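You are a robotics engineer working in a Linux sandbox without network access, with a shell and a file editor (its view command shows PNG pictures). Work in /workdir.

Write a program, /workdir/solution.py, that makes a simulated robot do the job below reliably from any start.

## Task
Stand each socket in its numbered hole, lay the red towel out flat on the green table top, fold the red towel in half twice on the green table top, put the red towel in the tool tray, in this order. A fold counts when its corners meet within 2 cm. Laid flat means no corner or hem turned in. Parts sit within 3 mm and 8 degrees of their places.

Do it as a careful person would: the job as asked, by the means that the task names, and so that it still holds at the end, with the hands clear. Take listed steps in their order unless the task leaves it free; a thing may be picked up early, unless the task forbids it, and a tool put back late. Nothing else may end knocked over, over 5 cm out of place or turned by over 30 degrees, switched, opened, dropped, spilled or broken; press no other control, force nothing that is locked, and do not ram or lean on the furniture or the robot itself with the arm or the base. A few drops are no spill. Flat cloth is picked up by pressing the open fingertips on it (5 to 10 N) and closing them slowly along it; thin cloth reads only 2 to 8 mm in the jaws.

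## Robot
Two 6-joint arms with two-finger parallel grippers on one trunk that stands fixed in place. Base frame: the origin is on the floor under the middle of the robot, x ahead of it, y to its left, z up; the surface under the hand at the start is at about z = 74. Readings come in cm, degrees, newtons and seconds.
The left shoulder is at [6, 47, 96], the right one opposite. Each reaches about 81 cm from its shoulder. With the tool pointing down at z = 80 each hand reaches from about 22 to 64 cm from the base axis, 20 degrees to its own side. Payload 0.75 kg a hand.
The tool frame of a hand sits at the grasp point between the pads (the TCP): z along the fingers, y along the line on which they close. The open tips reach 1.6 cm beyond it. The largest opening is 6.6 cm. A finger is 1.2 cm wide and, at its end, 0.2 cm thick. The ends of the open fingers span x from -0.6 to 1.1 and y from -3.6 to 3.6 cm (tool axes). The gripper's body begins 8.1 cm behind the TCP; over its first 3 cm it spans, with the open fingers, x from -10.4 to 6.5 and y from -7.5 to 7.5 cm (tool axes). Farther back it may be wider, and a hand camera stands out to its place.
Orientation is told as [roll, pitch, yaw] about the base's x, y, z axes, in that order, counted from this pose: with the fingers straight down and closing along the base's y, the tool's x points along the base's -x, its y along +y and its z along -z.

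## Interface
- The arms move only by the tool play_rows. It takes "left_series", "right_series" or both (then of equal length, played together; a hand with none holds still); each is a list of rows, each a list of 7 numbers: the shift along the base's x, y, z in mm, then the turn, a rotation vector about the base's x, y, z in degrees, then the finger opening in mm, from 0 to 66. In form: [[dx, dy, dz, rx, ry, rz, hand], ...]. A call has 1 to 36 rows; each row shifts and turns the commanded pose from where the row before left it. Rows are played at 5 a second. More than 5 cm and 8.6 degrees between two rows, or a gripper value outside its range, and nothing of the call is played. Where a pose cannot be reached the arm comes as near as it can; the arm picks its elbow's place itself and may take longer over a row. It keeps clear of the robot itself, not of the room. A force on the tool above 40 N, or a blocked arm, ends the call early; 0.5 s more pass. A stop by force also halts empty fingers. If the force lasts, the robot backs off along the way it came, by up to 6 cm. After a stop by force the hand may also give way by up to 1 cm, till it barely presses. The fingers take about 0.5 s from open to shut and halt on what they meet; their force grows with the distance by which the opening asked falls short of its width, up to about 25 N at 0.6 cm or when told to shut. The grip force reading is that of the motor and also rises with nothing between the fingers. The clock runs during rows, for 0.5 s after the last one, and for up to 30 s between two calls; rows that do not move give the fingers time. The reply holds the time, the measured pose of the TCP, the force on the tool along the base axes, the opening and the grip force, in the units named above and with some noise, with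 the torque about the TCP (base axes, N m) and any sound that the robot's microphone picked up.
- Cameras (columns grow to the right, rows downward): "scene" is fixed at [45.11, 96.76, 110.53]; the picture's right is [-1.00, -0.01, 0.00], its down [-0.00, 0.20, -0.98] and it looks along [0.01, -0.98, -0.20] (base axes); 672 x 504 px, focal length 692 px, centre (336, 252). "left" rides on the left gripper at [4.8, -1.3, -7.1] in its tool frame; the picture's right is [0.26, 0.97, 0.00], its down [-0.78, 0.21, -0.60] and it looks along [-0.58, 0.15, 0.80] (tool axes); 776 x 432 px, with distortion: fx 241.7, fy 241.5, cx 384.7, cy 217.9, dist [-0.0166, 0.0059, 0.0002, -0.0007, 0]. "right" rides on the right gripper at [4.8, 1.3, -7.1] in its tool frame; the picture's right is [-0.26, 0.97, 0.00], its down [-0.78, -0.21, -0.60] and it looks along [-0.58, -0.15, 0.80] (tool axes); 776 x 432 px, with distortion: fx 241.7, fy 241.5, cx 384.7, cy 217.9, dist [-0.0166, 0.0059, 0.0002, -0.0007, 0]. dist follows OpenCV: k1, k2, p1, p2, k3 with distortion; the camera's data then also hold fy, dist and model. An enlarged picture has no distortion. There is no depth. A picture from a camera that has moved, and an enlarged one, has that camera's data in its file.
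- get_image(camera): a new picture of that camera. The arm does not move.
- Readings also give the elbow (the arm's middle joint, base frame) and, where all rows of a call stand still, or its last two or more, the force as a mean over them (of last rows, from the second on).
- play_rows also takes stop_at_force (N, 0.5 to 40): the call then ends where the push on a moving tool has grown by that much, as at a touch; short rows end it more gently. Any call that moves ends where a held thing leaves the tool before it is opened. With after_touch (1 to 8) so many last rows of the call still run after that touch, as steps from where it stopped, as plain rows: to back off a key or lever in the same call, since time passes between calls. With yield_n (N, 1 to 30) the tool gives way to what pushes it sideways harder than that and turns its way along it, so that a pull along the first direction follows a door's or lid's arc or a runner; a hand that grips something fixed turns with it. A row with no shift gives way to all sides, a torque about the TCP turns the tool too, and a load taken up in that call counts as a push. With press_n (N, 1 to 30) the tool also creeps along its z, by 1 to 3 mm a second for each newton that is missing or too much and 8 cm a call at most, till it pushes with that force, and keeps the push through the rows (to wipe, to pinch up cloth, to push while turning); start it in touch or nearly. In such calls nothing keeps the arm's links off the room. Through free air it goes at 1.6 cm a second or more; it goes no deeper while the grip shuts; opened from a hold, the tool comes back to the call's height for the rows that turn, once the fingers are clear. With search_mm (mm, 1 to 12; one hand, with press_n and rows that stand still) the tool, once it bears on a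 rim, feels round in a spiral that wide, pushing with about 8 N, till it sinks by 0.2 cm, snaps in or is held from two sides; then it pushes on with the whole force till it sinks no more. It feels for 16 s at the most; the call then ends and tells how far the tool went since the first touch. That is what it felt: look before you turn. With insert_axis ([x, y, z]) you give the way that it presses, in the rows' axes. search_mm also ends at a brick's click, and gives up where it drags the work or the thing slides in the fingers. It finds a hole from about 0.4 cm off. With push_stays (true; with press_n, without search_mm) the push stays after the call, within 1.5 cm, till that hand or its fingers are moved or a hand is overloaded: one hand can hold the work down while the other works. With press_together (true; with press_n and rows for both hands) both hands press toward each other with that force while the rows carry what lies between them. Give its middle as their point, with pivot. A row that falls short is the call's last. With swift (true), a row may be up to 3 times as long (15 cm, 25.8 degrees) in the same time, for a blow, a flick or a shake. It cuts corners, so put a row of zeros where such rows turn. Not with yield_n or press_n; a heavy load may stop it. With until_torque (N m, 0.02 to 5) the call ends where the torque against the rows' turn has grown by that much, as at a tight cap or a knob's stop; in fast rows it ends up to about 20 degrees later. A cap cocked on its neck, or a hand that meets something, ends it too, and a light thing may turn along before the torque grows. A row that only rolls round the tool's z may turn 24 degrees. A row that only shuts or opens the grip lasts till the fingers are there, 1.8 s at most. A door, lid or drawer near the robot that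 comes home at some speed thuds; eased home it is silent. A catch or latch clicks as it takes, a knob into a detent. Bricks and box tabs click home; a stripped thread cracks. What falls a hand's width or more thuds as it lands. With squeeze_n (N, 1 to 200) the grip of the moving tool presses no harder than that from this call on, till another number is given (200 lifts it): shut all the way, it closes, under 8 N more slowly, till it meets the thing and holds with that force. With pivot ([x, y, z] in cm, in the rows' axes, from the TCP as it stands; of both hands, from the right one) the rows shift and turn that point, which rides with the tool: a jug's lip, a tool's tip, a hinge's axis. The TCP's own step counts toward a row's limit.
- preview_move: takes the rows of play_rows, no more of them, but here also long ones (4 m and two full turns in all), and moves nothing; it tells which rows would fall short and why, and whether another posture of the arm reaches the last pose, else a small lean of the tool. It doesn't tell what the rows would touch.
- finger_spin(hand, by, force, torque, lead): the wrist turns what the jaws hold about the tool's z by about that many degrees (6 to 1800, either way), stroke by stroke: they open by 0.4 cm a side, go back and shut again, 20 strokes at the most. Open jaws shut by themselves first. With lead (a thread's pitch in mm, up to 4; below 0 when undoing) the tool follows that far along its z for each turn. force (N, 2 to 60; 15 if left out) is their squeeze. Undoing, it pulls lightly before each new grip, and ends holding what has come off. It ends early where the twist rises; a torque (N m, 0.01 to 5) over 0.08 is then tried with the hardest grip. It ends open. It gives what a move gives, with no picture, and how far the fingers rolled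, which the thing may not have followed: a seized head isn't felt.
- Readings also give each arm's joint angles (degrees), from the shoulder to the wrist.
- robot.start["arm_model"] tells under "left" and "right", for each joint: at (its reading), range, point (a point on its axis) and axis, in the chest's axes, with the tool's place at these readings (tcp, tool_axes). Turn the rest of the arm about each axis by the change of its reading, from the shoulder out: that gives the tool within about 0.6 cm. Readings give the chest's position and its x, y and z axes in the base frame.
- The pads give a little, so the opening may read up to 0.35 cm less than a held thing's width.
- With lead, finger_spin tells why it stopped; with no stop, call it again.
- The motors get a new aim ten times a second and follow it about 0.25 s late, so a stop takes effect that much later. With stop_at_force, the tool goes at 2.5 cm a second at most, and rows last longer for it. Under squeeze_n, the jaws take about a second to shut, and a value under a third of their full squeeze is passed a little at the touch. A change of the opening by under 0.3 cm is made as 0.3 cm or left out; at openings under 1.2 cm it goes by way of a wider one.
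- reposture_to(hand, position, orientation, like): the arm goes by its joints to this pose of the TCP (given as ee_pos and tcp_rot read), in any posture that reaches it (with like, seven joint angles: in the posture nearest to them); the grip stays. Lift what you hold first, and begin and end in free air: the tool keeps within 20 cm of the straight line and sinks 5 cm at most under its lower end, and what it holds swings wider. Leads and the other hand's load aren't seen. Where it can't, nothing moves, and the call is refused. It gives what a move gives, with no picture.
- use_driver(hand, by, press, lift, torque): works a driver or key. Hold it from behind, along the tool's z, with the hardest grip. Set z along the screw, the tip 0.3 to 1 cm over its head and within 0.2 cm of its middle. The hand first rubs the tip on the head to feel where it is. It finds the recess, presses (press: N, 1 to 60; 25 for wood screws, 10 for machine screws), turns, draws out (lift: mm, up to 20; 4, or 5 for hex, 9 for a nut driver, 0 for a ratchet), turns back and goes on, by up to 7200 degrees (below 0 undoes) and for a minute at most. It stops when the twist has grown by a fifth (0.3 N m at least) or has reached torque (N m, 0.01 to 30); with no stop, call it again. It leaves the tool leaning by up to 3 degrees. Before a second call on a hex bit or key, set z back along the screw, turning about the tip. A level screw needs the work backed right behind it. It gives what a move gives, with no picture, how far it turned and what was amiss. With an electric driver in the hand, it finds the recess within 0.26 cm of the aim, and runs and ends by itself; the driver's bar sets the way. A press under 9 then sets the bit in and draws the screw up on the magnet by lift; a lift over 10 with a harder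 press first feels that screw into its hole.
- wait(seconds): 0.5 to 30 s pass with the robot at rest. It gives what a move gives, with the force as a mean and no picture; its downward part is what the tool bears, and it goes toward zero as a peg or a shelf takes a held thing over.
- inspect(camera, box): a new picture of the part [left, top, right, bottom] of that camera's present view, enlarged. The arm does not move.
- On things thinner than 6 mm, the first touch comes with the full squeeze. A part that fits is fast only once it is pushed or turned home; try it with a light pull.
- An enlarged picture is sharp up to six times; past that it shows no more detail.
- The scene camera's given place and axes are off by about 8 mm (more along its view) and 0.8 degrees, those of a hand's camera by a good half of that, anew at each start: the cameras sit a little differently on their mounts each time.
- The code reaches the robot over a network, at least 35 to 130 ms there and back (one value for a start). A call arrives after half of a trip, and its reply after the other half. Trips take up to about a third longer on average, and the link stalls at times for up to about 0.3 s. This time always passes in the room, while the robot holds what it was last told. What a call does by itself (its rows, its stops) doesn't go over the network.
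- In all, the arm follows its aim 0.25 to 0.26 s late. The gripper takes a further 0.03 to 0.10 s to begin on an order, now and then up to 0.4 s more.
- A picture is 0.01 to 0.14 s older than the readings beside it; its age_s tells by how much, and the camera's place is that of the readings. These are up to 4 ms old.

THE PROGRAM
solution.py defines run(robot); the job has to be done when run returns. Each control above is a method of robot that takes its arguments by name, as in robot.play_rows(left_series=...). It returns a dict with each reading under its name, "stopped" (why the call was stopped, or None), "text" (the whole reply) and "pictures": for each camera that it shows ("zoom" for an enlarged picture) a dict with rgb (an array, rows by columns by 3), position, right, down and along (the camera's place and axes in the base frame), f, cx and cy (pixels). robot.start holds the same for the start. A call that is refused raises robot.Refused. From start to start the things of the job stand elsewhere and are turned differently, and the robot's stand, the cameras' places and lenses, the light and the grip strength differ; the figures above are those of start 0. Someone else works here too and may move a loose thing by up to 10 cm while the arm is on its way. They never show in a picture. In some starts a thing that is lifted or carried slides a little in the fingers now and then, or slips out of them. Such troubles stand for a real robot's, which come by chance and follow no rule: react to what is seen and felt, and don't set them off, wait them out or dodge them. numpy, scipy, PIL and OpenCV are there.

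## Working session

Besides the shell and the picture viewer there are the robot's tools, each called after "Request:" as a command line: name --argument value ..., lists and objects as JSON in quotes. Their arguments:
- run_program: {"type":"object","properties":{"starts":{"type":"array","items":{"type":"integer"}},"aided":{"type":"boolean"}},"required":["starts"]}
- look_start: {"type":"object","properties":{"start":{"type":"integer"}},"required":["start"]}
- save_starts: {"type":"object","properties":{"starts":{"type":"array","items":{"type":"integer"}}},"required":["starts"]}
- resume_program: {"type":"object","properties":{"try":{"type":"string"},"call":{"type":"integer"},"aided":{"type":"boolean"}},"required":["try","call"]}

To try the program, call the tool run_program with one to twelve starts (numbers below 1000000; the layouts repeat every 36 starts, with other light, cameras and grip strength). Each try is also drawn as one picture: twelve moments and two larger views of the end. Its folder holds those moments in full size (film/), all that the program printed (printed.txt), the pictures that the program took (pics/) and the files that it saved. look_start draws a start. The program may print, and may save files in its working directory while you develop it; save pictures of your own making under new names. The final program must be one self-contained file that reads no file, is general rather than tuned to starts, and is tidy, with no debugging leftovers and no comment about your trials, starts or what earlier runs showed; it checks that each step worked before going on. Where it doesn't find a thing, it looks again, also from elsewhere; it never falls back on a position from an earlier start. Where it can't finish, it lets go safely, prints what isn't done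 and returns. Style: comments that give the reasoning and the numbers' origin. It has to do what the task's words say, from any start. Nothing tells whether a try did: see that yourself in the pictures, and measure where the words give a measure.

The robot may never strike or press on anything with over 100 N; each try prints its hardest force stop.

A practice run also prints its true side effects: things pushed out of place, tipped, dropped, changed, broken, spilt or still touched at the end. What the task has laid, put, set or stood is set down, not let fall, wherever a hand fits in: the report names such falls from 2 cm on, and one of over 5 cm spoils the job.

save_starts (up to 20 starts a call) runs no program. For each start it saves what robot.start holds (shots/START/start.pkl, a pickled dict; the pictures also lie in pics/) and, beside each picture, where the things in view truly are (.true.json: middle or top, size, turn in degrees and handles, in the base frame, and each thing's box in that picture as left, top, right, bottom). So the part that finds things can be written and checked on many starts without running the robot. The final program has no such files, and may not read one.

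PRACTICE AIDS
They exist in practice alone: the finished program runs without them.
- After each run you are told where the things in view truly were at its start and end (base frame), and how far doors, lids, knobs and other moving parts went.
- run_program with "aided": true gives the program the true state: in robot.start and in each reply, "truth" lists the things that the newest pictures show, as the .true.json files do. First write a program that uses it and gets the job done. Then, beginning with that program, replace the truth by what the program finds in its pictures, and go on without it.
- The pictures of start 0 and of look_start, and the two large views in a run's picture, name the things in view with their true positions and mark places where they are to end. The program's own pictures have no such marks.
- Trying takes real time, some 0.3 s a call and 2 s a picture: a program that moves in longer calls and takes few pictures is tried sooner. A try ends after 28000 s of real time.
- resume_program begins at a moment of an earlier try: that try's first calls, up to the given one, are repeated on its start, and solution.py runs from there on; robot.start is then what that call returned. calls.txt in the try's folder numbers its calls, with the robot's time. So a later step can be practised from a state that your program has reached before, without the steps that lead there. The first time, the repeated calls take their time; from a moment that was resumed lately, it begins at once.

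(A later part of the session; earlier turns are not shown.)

```bash
cd /workdir/dev && wc -l p*.py && cat p4_towel.py
```

```text
   558 p1_core.py
   348 p2_vision.py
   602 p3_sockets.py
   587 p3_sockets_028.py
   598 p3_sockets_036.py
   602 p3_sockets_042.py
   907 p4_towel.py
   790 p4_towel_028.py
   817 p4_towel_036.py
   822 p4_towel_042.py
   826 p4_towel_050.py
   835 p4_towel_055.py
   852 p4_towel_056.py
    50 p5_main.py
  9194 total
from p3_sockets import *  # dev


# ---------------------------------------------------------------------------- seeing the towel

CLOTH = TABLE + 0.15                # the top of one flat layer
FLAT = np.array([29.3, 39.3])       # depth and width of the flat towel's outline, measured in pictures
CLOTH_PLAN = Plan((20, -64), (90, 46), 0.15)


def cloth_and_bare(view, level):
    """Which cells of the plan a view shows red at this level, and which as table, tray or block."""
    free, (hue, saturation, value) = unhidden(view), view.colours()
    other = view.green() | ((hue > 24) & (saturation > 0.4) & (value > 0.15))
    # The height of raised cloth is uncertain by a cm, so only steep views count there.
    seen = view.sees(CLOTH_PLAN, TABLE, np.where(np.squeeze(level) > TABLE + 1, 0.7, 1.6))
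    return [(view.from_above(CLOTH_PLAN, level, np.float32(mask & free)) > 0.5) & seen for mask in (view.red(), other)]


def blurred(image, weight, cells):
    """An image's local mean over the cells that have weight."""
    weight = np.float32(weight)
    return cv2.GaussianBlur(image * weight, (0, 0), cells) / (cv2.GaussianBlur(weight, (0, 0), cells) + 1e-6)


def quadrilateral(line):
    """The corners where the four straight sides of a line meet, as [left, right][near, far]."""
    corners = cv2.boxPoints(cv2.minAreaRect(line.astype(np.float32))).astype(float)
    for within in (3.0, 1.2, 0.8):
        sides = []
        for a, b in zip(corners, np.roll(corners, -1, 0)):
            along, off = own(np.r_[(a + b) / 2, bearing(b - a)], line).T
            points = line[(np.abs(off) < within) & (np.abs(along) < 0.42 * norm(b - a))]
            fit = cv2.fitLine(np.float32(points if len(points) > 8 else [a, b]), cv2.DIST_L1, 0, 0.01, 0.01).ravel()
            sides.append(np.r_[left_of(fit[:2]), -left_of(fit[:2]) @ fit[2:]])
        meets = np.cross(np.roll(sides, 1, 0), sides)
        corners = meets[:, :2] / (meets[:, 2:] + 1e-9)
    return np.array([side[np.argsort(side[:, 0])] for side in corners[np.argsort(-corners[:, 1])].reshape(2, 2, 2)])


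class Tip:
    """A point of the outline that sticks out; oddness tells how unlike a free corner it looks."""

    def __init__(self, index, place, inward, oddness):
        self.index, self.place, self.inward, self.oddness = index, place, inward, oddness


class Outline:
    """The towel as it lies at a level (one z, or one for each cell). It covers what no view shows bare."""

    STEP = 0.25     # between the points of the line

    def __init__(self, views, level=CLOTH):
        plan, self.level = CLOTH_PLAN, level
        red, bare = zip(*[cloth_and_bare(view, level) for view in views])
        cloth = cv2.morphologyEx(np.uint8(np.any(red, 0) & ~np.any(bare, 0)), cv2.MORPH_CLOSE, disc(2))
        contour = max(cv2.findContours(cloth, cv2.RETR_EXTERNAL, cv2.CHAIN_APPROX_NONE)[0], key=cv2.contourArea, default=None)
        self.area = 0 if contour is None else cv2.contourArea(contour) * plan.cell ** 2
        if self.area < 60:      # a third of the tightest heap
            raise Trouble("the towel was not found")
        self.mask = cv2.drawContours(np.zeros_like(cloth), [contour], -1, 1, -1)
        self.middle = plan.points[self.mask > 0].mean(0)
        line = ndimage.gaussian_filter1d(plan.place(contour[:, 0, ::-1]), 1.0, axis=0, mode="wrap")
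        line = np.r_[line, line[:1]]
        length = np.r_[0, np.cumsum(norm(np.diff(line, axis=0)))]
        self.line = np.stack([np.interp(np.arange(0, length[-1], self.STEP), length, each) for each in line.T], -1)
        self.corners = quadrilateral(self.line)
        outward, leftward = self.corners[:, 1] - self.corners[:, 0], self.corners[0] - self.corners[1]
        self.depths, self.widths = norm(outward), norm(leftward)
        self.outward, self.leftward = unit(outward.sum(0)), unit(leftward.sum(0))
        self.dent = norm(self.corners[:, :, None] - self.line).min(-1).max()
        self.ripple = self.shading(views, red)

    def shading(self, views, reds):
        """How much the brightness varies within a cm: by 1% on a flat layer, by 5 to 15% on folds."""
        inside, total, count = cv2.erode(self.mask, disc(3)) > 0, 0, 0
        for view, red in zip(views, reds):
            seen = inside & (cv2.erode(cv2.morphologyEx(np.uint8(red), cv2.MORPH_CLOSE, disc(6)), disc(2)) > 0)
            light = np.log(view.from_above(CLOTH_PLAN, self.level).astype(np.float32).sum(2) + 15)
            total, count = total + seen * np.abs(blurred(light, seen, 1.5) - blurred(light, seen, 5)), count + seen
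        return blurred(np.float32(total / np.maximum(count, 1)), count > 0, 7)

    def roughness(self, points):
        """About 0 on flat cloth and 2 on a bunch."""
        return np.log(CLOTH_PLAN.sample(self.ripple, points).mean() / 0.015 + 0.2)

    def bends(self, span):
        """At each point of the outline, the inner angle between chords of this length, and the way in."""
        steps = int(span / self.STEP)
        ahead, behind = (unit(np.roll(self.line, k, 0) - self.line) for k in (-steps, steps))
        angle = (bearing(behind.T) - bearing(ahead.T)) % (2 * np.pi)
        return angle / DEG, direction(bearing(ahead.T) + angle / 2).T

    def tips(self):
        """A free corner is square both close by and farther off, and lies flat."""
        (angle, inward), (wide, _) = self.bends(3.0), self.bends(6.0)
        return [Tip(i, self.line[i], inward[i], (min(abs(angle[i] - 95), 40) + min(abs(wide[i] - 92), 40)) / 40
                    + 0.3 * self.roughness(self.line[i] + np.outer(np.arange(1, 7), inward[i])))
                for i in np.flatnonzero((angle == ndimage.minimum_filter1d(angle, 17, mode="wrap")) & (angle < 150))]

    def promise(self, a, b):
        """How likely two tips are to be the ends of one hem, as log odds: the outline between them
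        is then flat, has no kinks and is as long as a side. Fitted to some 3000 pairs of tips."""
        count = len(self.line)
        first, last = min((a.index, b.index), (b.index, a.index), key=lambda ends: (ends[1] - ends[0]) % count)
        arc = (first + np.arange((last - first) % count + 1)) % count
        length, chord = norm(np.diff(self.line[np.r_[arc[::8], last]], axis=0)).sum(), norm(a.place - b.place)
        kinks = self.bends(3.0)[0][arc[10:-10]] - 180
        odds = (4.5 - a.oddness - b.oddness - 1.2 * self.roughness(self.line[arc]) - 0.4 * min(np.abs(FLAT - 0.8 - length).min(), 5)
                - 0.03 * min(np.abs(kinks).max(), 60) - 0.05 * max(kinks.max() - 40, 0) - 1.5 * max(chord - 41, 0))
        # Only a long hem leaves the towel lying crosswise, where there is room for all of it.
        return odds + np.interp(self.area, [800, 1000], [0, 2]) * (chord > 34)

    def measures(self, depth, width, dent):
        """Whether the outline is a full rectangle, with its sides along x and along y within these limits."""
        return self.dent < dent and all(low < size < high for sizes, (low, high) in
                                        ((self.depths, depth), (self.widths, width)) for size in sizes)

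    def is_flat(self, slack=0.4):
        """Square corners show a dent of 0.3 to 0.9, as the picture rounds them. One that is turned in
        by a step of the weave shows more, and a turned hem takes more than 1 off a side."""
        return (self.area > (0.973 - 0.03 * slack) * FLAT.prod()
                and self.measures((28.45 - slack, 31), (38.45 - slack, 41), 0.88 + slack))

    def is_strip(self, slack=0.0):
        """Layers that miss each other by 2 cm make the outline 1 cm deeper across the fold; along
        it, they make it 1 to 2 cm wider and notch its corners."""
        return self.measures((13.8 - slack, 15.6 + slack), (37.4 - 2 * slack, 40.2 + slack), 1.4 + slack)

    def is_quarter(self, slack=0.0):
        """Likewise for the second fold, whose bend takes up 0.2 of the width."""
        return self.measures((13.3 - slack, 16.4 + slack), (17.6 - slack, 20.2 + slack), 1.6 + slack)

    def is_doubled(self):
        """A neat rectangle of little more than half the towel's area has two layers or more."""
        return (0.92 * self.depths.mean() * self.widths.mean() < self.area < 0.58 * FLAT.prod()
                and max(self.dent, np.ptp(self.depths), np.ptp(self.widths)) < 2.5)

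    def side(self, facing):
        """The two ends and the outward normal of the side that faces most nearly this way."""
        sides = [(self.corners[:, 1], self.outward), (self.corners[:, 0], -self.outward),
                 (self.corners[0], self.leftward), (self.corners[1], -self.leftward)]
        return max(sides, key=lambda side: side[1] @ facing)

    def has_moved(self, view):
        """Whether a later view shows bare table well inside the outline."""
        return (cloth_and_bare(view, self.level)[1] & (cv2.erode(self.mask, disc(6)) > 0)).sum() * CLOTH_PLAN.cell ** 2 > 6


# ---------------------------------------------------------------------------- grips on cloth

MIDDLE = 1.0                # y on which the towel is worked, clear of the tray and the block
HAND_GAP = 3.5              # the robot itself stops hands that are within 1.3 by hand_gap()
# How wide the jaws start: at a corner as wide as they can, which holds best. The cloth bends
# in steps of about 2.1, so for a fold they start just wide enough for a ridge of one step a side.
CORNER_PINCH, FOLD_PINCH = 6.3, 5.0
OVERHANG = 2.5              # an end that lies this far over the rim stands out level; from 3 on it droops
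RAMP = 0.6                  # the length that cloth loses by rising to the rim
BODY = 15.0                 # the x up to which the robot's own body stops a hand near the table
HOLDS = 0.1                 # one layer reads 0.17 in the jaws, and none reads 0
FIRM = 15.0                 # N; the full squeeze reads 20 to 33


def tipped(tip, axes):
    """The pose that has the fingertips at tip."""
    return tip - TIP * axes[:, 2], axes


def shifted(pose, shift):
    return pose[0] + shift, pose[1]


def reaching(arm, tip, heading, tilt):
    """A pose in free air with the fingertips at tip. The hand has this heading and tilt, and then
    leans away from the shoulder, or swings toward the arm's own line, as little as it must."""
    tip = np.array(tip, float)
    radial = arm.radial(tip)
    out, poses = at_height(left_of(direction(radial)), 0), []
    for lean, swing in sorted(itertools.product(np.arange(-30, 71, 2.5) * DEG, np.arange(0, 61, 15) * DEG),
                              key=lambda turns: abs(turns[0]) + 1.5 * turns[1]):
        poses.append(tipped(tip, turn(-lean * out) @ hand_axes(heading + swing * np.sign(wrap(radial - heading)), tilt)))
        if arm.margin(poses[-1]) > 3 * DEG:
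            return poses[-1]
    return max(poses, key=arm.margin)


def reaching_look(arm, place, roll):
    """A pose for looking down from a place, leaning out as little as it must."""
    poses = [looking(arm, place, tilt, roll) for tilt in range(-5, 65, 5)]
    return next((pose for pose in poses if arm.margin(pose) > 8 * DEG), poses[-1])


class Grip:
    """A pinch, the fingertips width apart either side of place. gather is the way that the hand goes
    as the jaws close: the finger toward the towel's bulk then stands still."""

    def __init__(self, arm, place, heading, tilt=0.0, width=0.0, gather=(0.0, 0.0), cost=0.0):
        self.arm, self.place, self.heading, self.tilt = arm, place, heading, tilt
        self.width, self.gather, self.cost = width, np.array(gather), cost

    def pose(self, height, gathered=0.0):
        """The pose with the fingertips at this height."""
        return tipped(at_height(self.place + gathered * self.gather, TABLE + height), hand_axes(self.heading, self.tilt))

    def margin(self):
        return min(self.arm.margin(self.pose(*at)) for at in ((-1.8, 0), (-1.8, 1), (4, 1)))

    def holding_at(self, place, height, spin=0.0):
        return reaching(self.arm, at_height(place, TABLE + height), self.heading + spin, self.tilt)

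    def turned(self, spin):
        return Grip(self.arm, self.place, self.heading + spin, self.tilt, self.width, about_z(spin)[:2, :2] @ self.gather)

    def undoing(self, place):
        """The grip that undoes this one at a place. It starts a little toward the bulk, which lays
        the corner outward, and is tilted, or else swung, as little as the reach needs."""
        radial, grips = self.arm.radial(place), []
        for share, tilt in itertools.product(np.linspace(1, 0, 9), sorted(np.arange(0, 36, 5) * DEG, key=lambda t: abs(t - self.tilt))):
            heading = radial + share * wrap(self.heading - radial)
            grips.append(Grip(self.arm, place + 0.6 * self.gather, heading, tilt, self.width, -1.9 * self.gather))
            if grips[-1].margin() > 0:
                return grips[-1]
        return max(grips, key=Grip.margin)


class Rim:
    """The tray's left rim. Places near it are told by how far they lie into the tray, and how far
    aside from the rim's middle, away from the robot."""

    def __init__(self, tray, wall):
        ways = direction(tray[2] + np.arange(4) * np.pi / 2).T
        self.inward, self.length = ways[ways[:, 1].argmin()], TRAY_SIZE[ways[:, 1].argmin() % 2]
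        self.middle = tray[:2] - self.length / 2 * self.inward
        self.heading, self.wall = bearing(left_of(self.inward)), wall

    def at(self, along, aside=0.0):
        return self.middle + along * self.inward + aside * left_of(self.inward)

    def own(self, points):
        return own(np.r_[self.middle, bearing(self.inward)], points)

    def overhang(self, outline):
        """The place of the middle of an outline's right end."""
        return self.own(outline.side(self.inward)[0].mean(0))

    def bears(self, outline):
        """Whether an outline's right end lies so over the rim that a finger can get under it."""
        over, aside = self.overhang(outline)
        return 1.0 < over < 5 and abs(aside) < 4 and outline.side(self.inward)[1] @ self.inward > np.cos(12 * DEG)

    def draped(self):
        """The level of cloth that leans on the rim, for each cell of the plan: it rises over the last 6 cm."""
        return np.interp(self.own(CLOTH_PLAN.points)[..., :1], [-6, -0.5], [CLOTH + 0.15, TRAY_RIM + 0.4])

    def scoop(self, along, aside, height, opening=0.0, roll=55, spin=0.0):
        """The pose of a hand that leans back over the tray by roll degrees, with its lower fingertip at this place.
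        The flatter that finger lies, the farther it gets under cloth; but the wrist, 24 back from the
        fingertips and 4 thick, keeps 1 off the wall."""
< truncated lines 275-662 >
...    break
            chosen = self.spreading_grips(a, b)
            if chosen:
                note('CHOSEN', promise, *[x for t in (a, b) for x in (t.place, t.oddness, label(t.place))], 'best', pairs[0][0], 'hem', self.hem(a, b), self.uses)  # dev
                self.drags = 0
                if self.take(chosen[0], sorted((a, b), key=lambda tip: norm(tip.place - chosen[0][0].place))):
                    self.spread(*chosen, self.hem(a, b))
                return
        # A drag pulls the foremost tip, as cloth cannot be pushed; a trail takes the likeliest corner.
        lead = unit(shift) / 6 * may_drag
        for tip in sorted(tips, key=lambda tip: tip.oddness - tip.place @ lead + (norm(self.missed - tip.place) < 4).sum()):
            grips = sorted((grip for arm in self.rig.arms for grip in self.corner_grips(arm, tip)),
                           key=lambda grip: grip.cost + max(norm(grip.place + shift - grip.arm.shoulder[:2]) - 63, 0) / 5)[:1]
            if grips:
                self.drags = self.drags + 1 if may_drag else 0
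                if self.take(grips, [tip]):
                    self.uses = np.zeros(4)
                    if may_drag:
                        self.drag(grips[0], shift)
                    else:
                        self.trail(grips[0])
                return
        raise Trouble("the towel lies out of reach")

    def peel(self):
        """Open a folded towel. A pinch would take all its layers, so the upper one is caught by its
        edge, next to a corner. The sides are tried in turn, first those that folding leaves open."""
        for facing in np.roll([(0, -1), (0, 1), (-1, 0), (1, 0)], -self.peels, axis=0):
            self.peels += 1
            ends, normal = self.outline.side(facing)
            edge = ends[0] + 3 * unit(ends[1] - ends[0])
            for arm in sorted(self.rig.arms, key=lambda arm: norm(edge - arm.shoulder[:2])):
                grips = self.edge_grips(arm, edge, normal)
                if grips:
                    note('PEEL', arm.name, facing, edge)  # dev
                    if self.hover(grips, self.outline):
                        self.pinch(grips, 4.0)
                        self.uses = np.zeros(4)
                        return self.trail(grips[0]) if self.holding(grips) else self.unpinch(grips)
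                    return None
        return self.open_further()

    # ------------------------------------------------------------ folding

    def fold_lengthwise(self):
        """The first fold: each hand pinches one end of the long middle line. Lifted by that ridge, the
        towel falls in half by itself; nothing has to be aimed at a corner, and no corner is creased.
        It is laid on the table in line with the tray, its right end just over the rim; True if so."""
        rig, outline, rim = self.rig, self.outline, self.rim
        hanging = (FLAT[0] - FOLD_PINCH) / 2
        grips = self.pair(lambda arm, tilt: self.grips_at(
            arm, outline.corners[int(arm is rig.right)].mean(0) - arm.side * 1.8 * outline.leftward,
            bearing(outline.outward), FOLD_PINCH, least_tilt=tilt), rim.middle[0])
        note('FOLD1', bool(grips))  # dev
        if not grips:
            return self.open_further()
        if not self.hover(grips, outline):
            return False
        if not self.pinch(grips, 7.0):
            return self.unpinch(grips)
        width = norm(rig.left.tip() - rig.right.tip())
        lifted = self.carry(grips, [[grip.holding_at(grip.arm.tip(), hanging + 5)] for grip in grips], speed=8, rest=1)
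        tw('up')  # dev
        grips = [grip.turned(rim.heading - bearing(outline.outward)) for grip in grips]
        # The strip's middle line comes to lie 4.6 behind the fingertips.
        right = rim.at(OVERHANG + RAMP - (FLAT[1] - width) / 2, 4.6)
        ends = [right - width * rim.inward, right]
        if not (lifted and self.drag_over_edge(grips, ends, hanging, 4.0)
                and self.carry(grips[:1], [[grips[0].holding_at(ends[0], 2.2)]], speed=4)):
            return self.give_up(grips)
        self.let_go(grips)
        return True

    def take_at_rim(self):
        """Take the middle of the end that lies over the rim. The lower finger goes in under it and up the tray's
        wall, which is 0.3 thick, so the jaws close on all its layers. Gives the place aside and the length in the jaws."""
        rig, arm, rim, width = self.rig, self.rig.right, self.rim, 5.0
        over, aside = rim.overhang(self.outline)
        note('RIM over', over, 'aside', aside)  # dev
        rig.move({rig.left: rig.left.by_joints(looking(rig.left, (36, 32, 100))),
                  arm: arm.by_joints(rim.scoop(over + 1.8, aside, 8, width))}, speed=20, openings={arm: width}, rest=1)
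        if self.outline.has_moved(rig.look(arm)):
            note('HOVER moved')  # dev
            return None
        rig.go(arm, *[rim.scoop(over + 1.8, aside, height, width) for height in (3, 0.7)], speed=6, rest=1)
        note('LOW', rim.own(arm.tip()), arm.tip()[2]); tw('low')  # dev
        rig.go(arm, rim.scoop(0.4, aside, 0.7, width), rim.scoop(0.4, aside, 2.3, width), speed=4, rest=1)
        note('UNDER', rim.own(arm.tip()), arm.tip()[2]); tw('under')  # dev
        self.scoop_jaws(0.2, aside, 2.6, [3.5, 2.0, 0.5, 0.0, 0.0, 0.0])
        self.tighten([arm])
        note('TAKEN', rim.own(arm.tip()), arm.tip()[2], arm.opening, arm.squeeze)  # dev
        if self.hem_stays(arm) or arm.opening < HOLDS:
            return self.leave_at_rim(0.4, aside)
        return aside, over - rim.own(arm.tip())[0]

    def hem_stays(self, arm):
        """Whether a layer has stayed under the lower finger: it then shows red right beside that fingertip."""
        view, (place, axes) = self.rig.look(arm), arm.pose()
        beside = [place + axes @ [x, y, TIP + 0.8] for x in np.linspace(0.2, 1.0, 5) for y in np.linspace(-1.8, -1.0, 5)]
        columns, rows = view.pixels(np.array(beside)).round().astype(int).T
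        note('BAND', view.red()[rows, columns].mean()); tw('taken')  # dev
        return view.red()[rows, columns].mean() > 0.5

    def scoop_jaws(self, along, aside, height, openings, spin=0.0):
        """Take the right hand's jaws through openings, with the lower fingertip standing still."""
        arm = self.rig.right
        poses = [self.rim.scoop(along, aside, height, opening, spin=spin) for opening in openings]
        self.rig.play({arm: arm.rows(poses)}, {arm: openings})

    def leave_at_rim(self, along, aside, spin=0.0):
        """Open the jaws, and draw the lower finger out from under the end that lies over the rim."""
        self.scoop_jaws(along, aside, 3.0, [1.5, 3.0, 3.0], spin)
        self.rig.go(self.rig.right, *[self.rim.scoop(along + back, aside, height, 3.0, spin=spin)
                                      for back, height in ((3.8, 2.8), (5, 10))], speed=6)
        tw('left')  # dev

    def lead(self, aside, *stops, spin=0.0, **options):
        """Take the right hand through stops in line with the tray, each a way along, a height and a roll; True if
        it still holds. For more reach it only rolls further, about the held hem: any other lean would skew the strip."""
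        arm, way = self.rig.right, []
        for along, height, least in stops:
            poses = [self.rim.scoop(along, aside, height, 0, roll, spin) for roll in range(least, 61, 5)]
            way.append(next((pose for pose in poses if arm.margin(pose) > 3 * DEG), max(poses, key=arm.margin)))
        return self.rig.go(arm, *way, **options) and arm.opening > HOLDS

    def turn_over(self, aside, length):
        """Lift the strip, of which this length hangs from the right hand, and land its free end in the tray.
        Drawn out to the left from there, both its layers trail straight. True if the hand still holds."""
        held = self.lead(aside, (0, 6, 50), (-4, 20, 15), (-2, length - 2, 0), (17, length + 3, 0), speed=12, rest=4)
        tw('hung'); self.rig.robot.get_image(camera='scene')  # dev
        return held and self.lead(aside, (10, length - 3, 0), (-12, length / 2 + 1, 0), speed=9)

    def draw_out(self, aside, start):
        """Draw the strip out till the hand is at start, and bring the hand most of the way back, on an arc flat
        enough to leave the lower half at rest. Gives the near corner of the free end, as seen from there."""
        arm = self.rig.right
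        held = self.lead(aside, (start + 5, 7, 0), speed=9) and self.lead(aside, (start, 4, 0), speed=4, rest=1)
        note('LAID', self.rim.own(arm.tip()), arm.tip()[2], start, arm.opening); tw('laid')  # dev
        arc = [(share * start, height, roll) for share, height, roll in ((0.9, 8.5, 0), (0.75, 11.5, 0), (0.5, 14, 0), (0.24, 11, 20))]
        return self.rim.end_in(self.rig.look(arm)) if held and self.lead(aside, *arc, speed=8, rest=1) else None

    def fold_crosswise(self):
        """The second fold. The right hand takes the strip's end from the rim, lays the other end there
        in its place, and brings its own end back onto that one."""
        arm, rim = self.rig.right, self.rim
        taken = self.take_at_rim()
        if not taken:
            return None
        aside, held = taken
        length, grip = FLAT[1] - held, Grip(arm, rim.at(0, aside), rim.heading)
        # Rising to the hand takes up 1.7 of the strip. An end that is left too long can be drawn out further.
        start = OVERHANG + RAMP + 1.7 - length
        corner = self.draw_out(aside, start) if self.turn_over(aside, length) else None
        note('CORNER', corner); tw('top')  # dev
        if corner is not None and corner[0] > OVERHANG + 0.5:
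            start -= corner[0] - OVERHANG + 0.1
            corner = self.draw_out(aside, start) if self.lead(aside, (start / 2, 14, 0), speed=9) else None
            note('CORNER', corner); tw('top')  # dev
        if corner is None:
            return self.give_up([grip])
        # Once let go, the hem lies 0.9 short of where it is held, and its near corner 6.7 aside from the fingertips.
        # The corner that is seen is the outer one of two, which lie some 0.6 apart.
        end, beside = corner + [0.6 - held, 7.0]
        spin = (beside - aside) / (end - start)
        if not (self.lead(beside, (end - 3.5, 7, 40), (end - 1, 4.6, 55), spin=spin, speed=8)
                and self.lead(beside, (end, 3.0, 55), spin=spin, speed=4, rest=1)):
            return self.give_up([grip])
        note('ARC', rim.own(arm.tip()), arm.tip()[2], end, beside, arm.opening); tw('down')  # dev
        return self.leave_at_rim(end, beside, spin)

    # ------------------------------------------------------------ into the tray

    def stow(self):
        """Take the folded towel by its four hems and draw it in over the rim; True if it has come so far.
        The jaws keep the hems together: drawn by its bend, the towel would unroll by a step of the weave."""
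        rig, arm, rim = self.rig, self.rig.right, self.rim
        taken = self.take_at_rim()
        if not taken:
            return False
        aside, held = taken
        # The bend is to lie 1 to 3 inside the rim. The hems fall 1 farther than they are held.
        end = min((rim.length + FLAT[1] / 2) / 2, 22.5) - held - 1
        # The hand stands up as far as the wall makes it; 16 back from the fingertips it is 7.5 to a side.
        roll = min(np.arcsin((rim.at(end)[1] - rig.wall - 9) / 16) / DEG, 30)
        rig.go(arm, rim.scoop(3, aside, 4.5), rim.scoop(end / 2, aside / 2, 5, 0, 30), rim.scoop(end - 1, 0, 3.4, 0, roll), speed=7)
        note('TRAY', TRUTH.get('tool tray', {}).get('centre'))  # dev
        rig.go(arm, rim.scoop(end, 0, 1.9, 0, roll), speed=4, rest=1)
        note('STOWED', arm.tip(), arm.opening, roll, TRUTH.get('tool tray', {}).get('centre')); tw('down')  # dev
        rig.jaws({arm: [1.5, 3.0]})
        rig.go(arm, shifted(arm.pose(), at_height(0.8 * rim.inward, 2.5)), shifted(arm.pose(), 10 * UP), speed=6)
        tw('left')  # dev
        return True

    def look_at_tray(self):
        """Find the tray anew; gives the towel's outline if it is in sight there."""
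        views = tray_views(self.rig, self.tray)
        tray = find_tray(views)
        if tray is None:
            raise Trouble("the tray was not found")
        self.tray = tray
        try:
            return Outline(views)
        except Trouble:
            return None

    # ------------------------------------------------------------ the three steps

    def count_round(self):
        self.rounds += 1
        if CLOCK[0] > self.limit: raise Trouble('time')  # dev
        if self.rounds > 60:
            raise Trouble("the towel does not come to lie as it should")

    def lay_flat(self):
        """Open the towel until it lies flat. The picture's measures are themselves uncertain by some mm,
        so the limits widen a little each time that the towel only just misses them."""
        near_misses, self.peels = 0, 0
        while not self.outline.is_flat(min(0.05 * max(near_misses - 1, 0), 0.4)):
            self.count_round()
            near_misses += self.outline.is_flat()
            if self.outline.is_doubled():
                self.peel()
            else:
                self.open_further()
            self.look()
        note('FLAT')  # dev

    def fold_twice(self, slack):
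        """Fold the flat towel twice; True if both folds have come out right."""
        self.look_at_tray()
        while self.outline.is_flat():
            self.count_round()
            if self.fold_lengthwise():
                self.look_at_rim()
            else:
                self.look()
            meet('fold1')  # dev
        folded = self.outline.is_strip(slack)
        for _ in range(2):
            if folded and self.outline.is_strip(slack + 0.7) and self.rim.bears(self.outline):
                self.count_round()
                self.fold_crosswise()
                self.look_at_rim()
                meet('fold2')  # dev
        return folded and self.outline.is_quarter(slack)

    def put_away(self):
        """Put the folded towel in the tray; True if it lies there, still folded."""
        for _ in range(3):
            if not (self.outline.is_quarter(1.0) and self.rim.bears(self.outline)):
                break
            self.count_round()
            if self.stow():
                seen = self.look_at_tray()
                meet('stow')  # dev
                if seen: note('OUTLINE area', int(seen.area), 'middle', seen.middle, seen.depths, seen.widths, seen.dent, 'beyond', beyond(self.tray, TRAY_SIZE, seen.line).max(), 2 if seen.is_quarter() else None)  # dev
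                # Seen from aside, a towel that lies raised on the tray's floor looks up to 1.7 larger.
                if seen and beyond(self.tray, TRAY_SIZE, seen.line).max() < 1.2 and seen.is_quarter(1.7):
                    return True
            self.look_at_rim()
            meet('stow')  # dev
        return False
```

```bash
cd /workdir/dev && cat p5_main.py e31.py rb.sh build.sh e22.py hooks.py; cat t_rimlog.py t_pic.py t_rim.py
```

```text
from p4_towel import *  # dev


# ---------------------------------------------------------------------------- the whole job

STEPS = ("stand the sockets in their holes", "lay the towel out flat", "fold the towel twice", "put the towel in the tray")


def work(rig):
    """Do the job, and yield how many of its steps stand done whenever that changes.
    A fold that has gone wrong is opened again, and the towel is begun anew."""
    sockets = Sockets(rig, survey(rig))
    sockets.run()
    note('SOCKETS DONE astray', sockets.home - sockets.block[:2])  # dev
    towel = Towel(rig, sockets.tray, sockets.block)
    towel.limit = CLOCK[0] + LIMIT  # dev
    yield 1
    for attempt in itertools.count():
        towel.look(-14)
        towel.lay_flat()
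        yield 2
        if towel.fold_twice(slack=0.1 * attempt):
            yield 3
            if towel.put_away():
                yield 4
                return
        yield 1


def stand_clear(rig):
    """Set down whatever a hand still holds, open both hands and lift them away."""
    for arm in rig.arms:
        if arm.asked < HOLDS < arm.opening:
            rig.go(arm, shifted(arm.pose(), (TABLE + 1 - arm.tip()[2]) * UP), speed=2.5, stop_at_force=12)
            rig.jaws({arm: [min(arm.opening + 2, FULL_OPEN)] * 2})
    rig.move({arm: [shifted(arm.pose(), max(TABLE + 12 - arm.tip()[2], 0) * UP)] for arm in rig.arms})
    rig.move({arm: arm.by_joints(looking(arm, (36, 30 * arm.side, 102))) for arm in rig.arms},
             openings=dict.fromkeys(rig.arms, FULL_OPEN))


def run(robot):
    rig, done = Rig(robot), 0
    try:
        for done in work(rig):
            pass
        print("Done: the sockets stand in their holes, and the towel lies folded in the tray.")
    except (Trouble, robot.Refused) as trouble:
        print("Stopped: %s. Not done: %s." % (trouble, "; ".join(STEPS[done:])))
    finally:
        stand_clear(rig)
from p4_towel import *  # dev
from hooks import *  # dev

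def job(robot):
    rig = resumed(robot)
    tr = rig.saved['truth']
    tray = np.array([*tr['tool tray']['centre'][:2], tr['tool tray']['yaw'] * DEG])
    block = np.array([*tr['socket block']['centre'][:2], tr['socket block']['yaw'] * DEG, 76.6, 0, 0])
    t = Towel(rig, tray, block); t.limit = 560
    t.look()
    try:
        ok = t.fold_twice(0.6); note('FOLDED', ok)
        if ok or t.outline.is_quarter(2): note('PUT', t.put_away())
    finally:
        print('\n'.join(l.split('] ', 1)[1][:150].rstrip() for l in open('notes.txt') if len(l.split()) > 3 and l.split()[3] in ('MEET', 'STOPPED', 'RIM', 'UNDER', 'TAKEN', 'BAND', 'LAID', 'CORNER', 'ARC', 'STOWED', 'OUTLINE', 'FOLDED', 'PUT', 'KEY')))

run = harness(job)
#!/bin/bash
# rb.sh eNN.py 'python line'  : resume build with an extra line
cd /workdir/dev; echo "$2" > var.py; ./build.sh p1_core.py p2_vision.py p3_sockets.py p4_towel.py hooks.py res.py var.py $1
#!/bin/bash
# usage: build.sh parts...   (concatenates into ../solution.py, dropping lines marked "# dev")
cd /workdir/dev
keep=0; for f in "$@"; do [ "$f" = hooks.py ] && keep=1; done
python3 - $keep "$@" <<'P'
import sys,re
keep=sys.argv[1]=='1'; out=[]
for f in sys.argv[2:]:
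    for l in open(f):
        if re.search(r'# dev\s*$',l) and (not keep or l.startswith('from ')): continue
        out.append(l)
s=''.join(out); s=re.sub(r'\n{4,}','\n\n\n',s)
open('/workdir/solution.py','w').write(s); compile(s,'solution.py','exec'); print(len(s.splitlines()),'lines')
P

LIMIT = 620
whole = run
def job(robot):
    keep('start', robot.start)
    whole(robot)
run = harness(job)
from p1_core import *  # dev

import pickle, time, os, sys, traceback
np.set_printoptions(precision=2, suppress=True, linewidth=220)
LOG = []; T0 = time.time(); CLOCK = [0.0, 0]; TRUTH = {}
def note(*a):
    a = ['%.2f' % x if isinstance(x, (float, np.floating)) else x for x in a]
    with open('notes.txt', 'a') as f: print('[c%d t%.0f w%.0f]' % (CLOCK[1], CLOCK[0], time.time() - T0), *a, file=f)
class Recorder:
    def __init__(s, robot):
        s.robot = robot; s.start = robot.start; s.Refused = robot.Refused; s.last = robot.start
        LOG.append(('start', {}, robot.start))
        for t in robot.start.get('truth', []): TRUTH[t['name']] = t
    def __getattr__(s, name):
        def call(**k):
            r = getattr(s.robot, name)(**k); CLOCK[1] += 1
            if 't' in r: CLOCK[0] = r['t']
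            if 'left_ee_pos' in r: s.last = r
            for t in r.get('truth', []): TRUTH[t['name']] = t
            q = dict(r)
            if r.get('pictures'): q['pictures'] = {c: {d: e for d, e in p.items() if d != 'rgb'} for c, p in r['pictures'].items()}
            LOG.append((name, k, q))
            if r.get('stopped'): note('STOPPED', r['stopped'])
            for key in r:
                if 'out of reach' in key or 'sound' in key: note('KEY', key, r[key])
            return r
        return call
def tw(tag):
    t = TRUTH.get('red towel')
    if not t: return None
    if tag: note(tag, *[(k, v) if k not in ('own_corners', 'lies_open', 'top_z') else v for k, v in t.items() if k not in ('name', 'box', 'corners', 'centre')])
    return np.array(t['own_corners'])
STATE = {}
def keep(tag, thing):
    STATE[(CLOCK[1], tag)] = pickle.dumps(thing)
def dump():
    pickle.dump(LOG, open('log.pkl', 'wb')); pickle.dump(STATE, open('state.pkl', 'wb'))
def harness(job):
    def run(robot):
        try: job(Recorder(robot))
        except Exception: note(traceback.format_exc()); print(traceback.format_exc()[-600:])
        dump(); print('calls', CLOCK[1], 't', CLOCK[0], 'wall %.0f' % (time.time() - T0))
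    return run
def label(place):
    c = tw(None)
    if c is None: return None
    d = np.linalg.norm(c[:, :2] - place, axis=1)
    return int(d.argmin()) if d.min() < 2.5 else None
def meet(tag):
    c = tw(None)
    if c is None: return
    z = c[:, 2]; c = c[:, :2]
    note('MEET', tag, 'a', c[0] - c[1], c[3] - c[2], 'b', c[0] - c[3], c[1] - c[2], 'max', np.linalg.norm(c[:, None] - c, axis=-1).max(), 'z', z)
import re,glob,os,sys
for p in sorted(p for a in sys.argv[1:] for p in glob.glob('/workdir/runs/'+a)):
    out=[]; on=False
    for l in open(p+'/notes.txt'):
        t=re.sub(r'\s+',' ',l.split('] ',1)[-1].strip()); c=re.match(r'\[c(\d+)',l)
        if t.startswith('FLAT'): on=True; out.append('\n FLAT c'+c.group(1))
        if not on: continue
        if t.startswith('OUTLINE'): out.append('c%s %s'%(c.group(1),re.sub(r'middle \[.*?\] ','',t[13:])))
        elif t.startswith('MEET'): out.append('\n  '+(t.split(' b ')[0] if 'fold1' in t else t.split(' z ')[0])[5:]+' |')
        elif t.startswith(('TAKEN','ARC','STOWED','TRAY','HOVER','STOPPED','LAID')): out.append(t[:60]+';')
        elif t.startswith(('PEEL','CHOSEN','DRAG')): on=False; out.append(t[:6])
    if out: print(os.path.basename(p),' '.join(out))
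# usage: t_pic.py COLS W run:call[,call] ...  raw pictures at these get_image calls (or ranges a-b); env CROP=l,t,r,b
from t_out import *
ims=[];lab=[]; cols=int(sys.argv[1]); W=int(sys.argv[2])
for a in sys.argv[3:]:
    n,cs=a.split(':'); n=n.replace('_','_start'); r=Run(n); sel=[]
    for c in cs.split(','):
        if '-' in c: lo,hi=map(int,c.split('-')); sel+=[k for k in r.files if lo<=k<=hi]
        else: sel.append(next(k for k in r.files if k>=int(c)))
    for c in sel:
        im=cv2.imread(r.files[c])
        if os.environ.get('CROP'): l,t,rr,b=map(int,os.environ['CROP'].split(',')); im=im[t:b,l:rr]
        elif im.shape[1]!=776: im=cv2.resize(im[100:100+374],(776,432))
        ims.append(im.copy()); lab.append('%s c%d %s'%(n.replace('start',''),c,r.log[c][1]['camera']))
mont(ims,'/workdir/v/a.jpg',cols,W,lab)
# usage: t_rim.py COLS run:call ... top views with the draped level
from t_out import *
ims=[];lab=[]; cols=int(sys.argv[1])
for a in sys.argv[2:]:
    n,cs=a.split(':'); n=n.replace('_','_start'); r=Run(n); O=outlines(r)
    if '-' in cs: lo,hi=map(int,cs.split('-')); sel=[x for x in O if lo<=x[0]<=hi]
    else: sel=[next(x for x in O if x[0]>=int(c)) for c in cs.split(',')]
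    for c,views in sel:
        T=r.truth[c]; tr=T['tool tray']; rim=Rim(np.array([*tr['centre'][:2],tr['yaw']*DEG]),-63.6); lev=rim.draped()
        o=Outline(views,lev); P=CLOTH_PLAN
        for v in (views if os.environ.get('EACH') else [None]):
            if v is None:
                acc=0;w=0
                for u in views:
                    m=(u.from_above(P,lev,np.float32(unhidden(u)))>.99)/norm(P.points-u.pose()[0][:2]).clip(10)**4; acc=acc+m[...,None]*u.from_above(P,lev); w=w+m[...,None]
                im=(acc/(w+1e-12)).astype(np.uint8)
            else: im=v.from_above(P,lev)
            k=2; im=cv2.resize(im[:,:,::-1],None,fx=k,fy=k); px=lambda p:np.int32((np.asarray(p)[...,:2]-P.low)/P.cell*k)[...,::-1].copy()
            cv2.polylines(im,[px(o.line)],True,(255,255,255),1); cv2.polylines(im,[px(o.corners.reshape(4,2)[[0,1,3,2]])],True,(255,0,0),1)
            for i,p in enumerate(T['red towel']['own_corners']): cv2.circle(im,tuple(int(a) for a in px(p)),2,(255,255,0),-1)
            lo_=px((rim.middle[0]-14,-44)); hi_=px((rim.middle[0]+14,8)); ims.append(im[lo_[1]:hi_[1],lo_[0]:hi_[0]][::-1,::-1].copy()); lab.append('%s c%d'%(n.replace('start',''),c))
mont(ims,'/workdir/v/a.jpg',cols,min(700,1400//cols),lab)
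```

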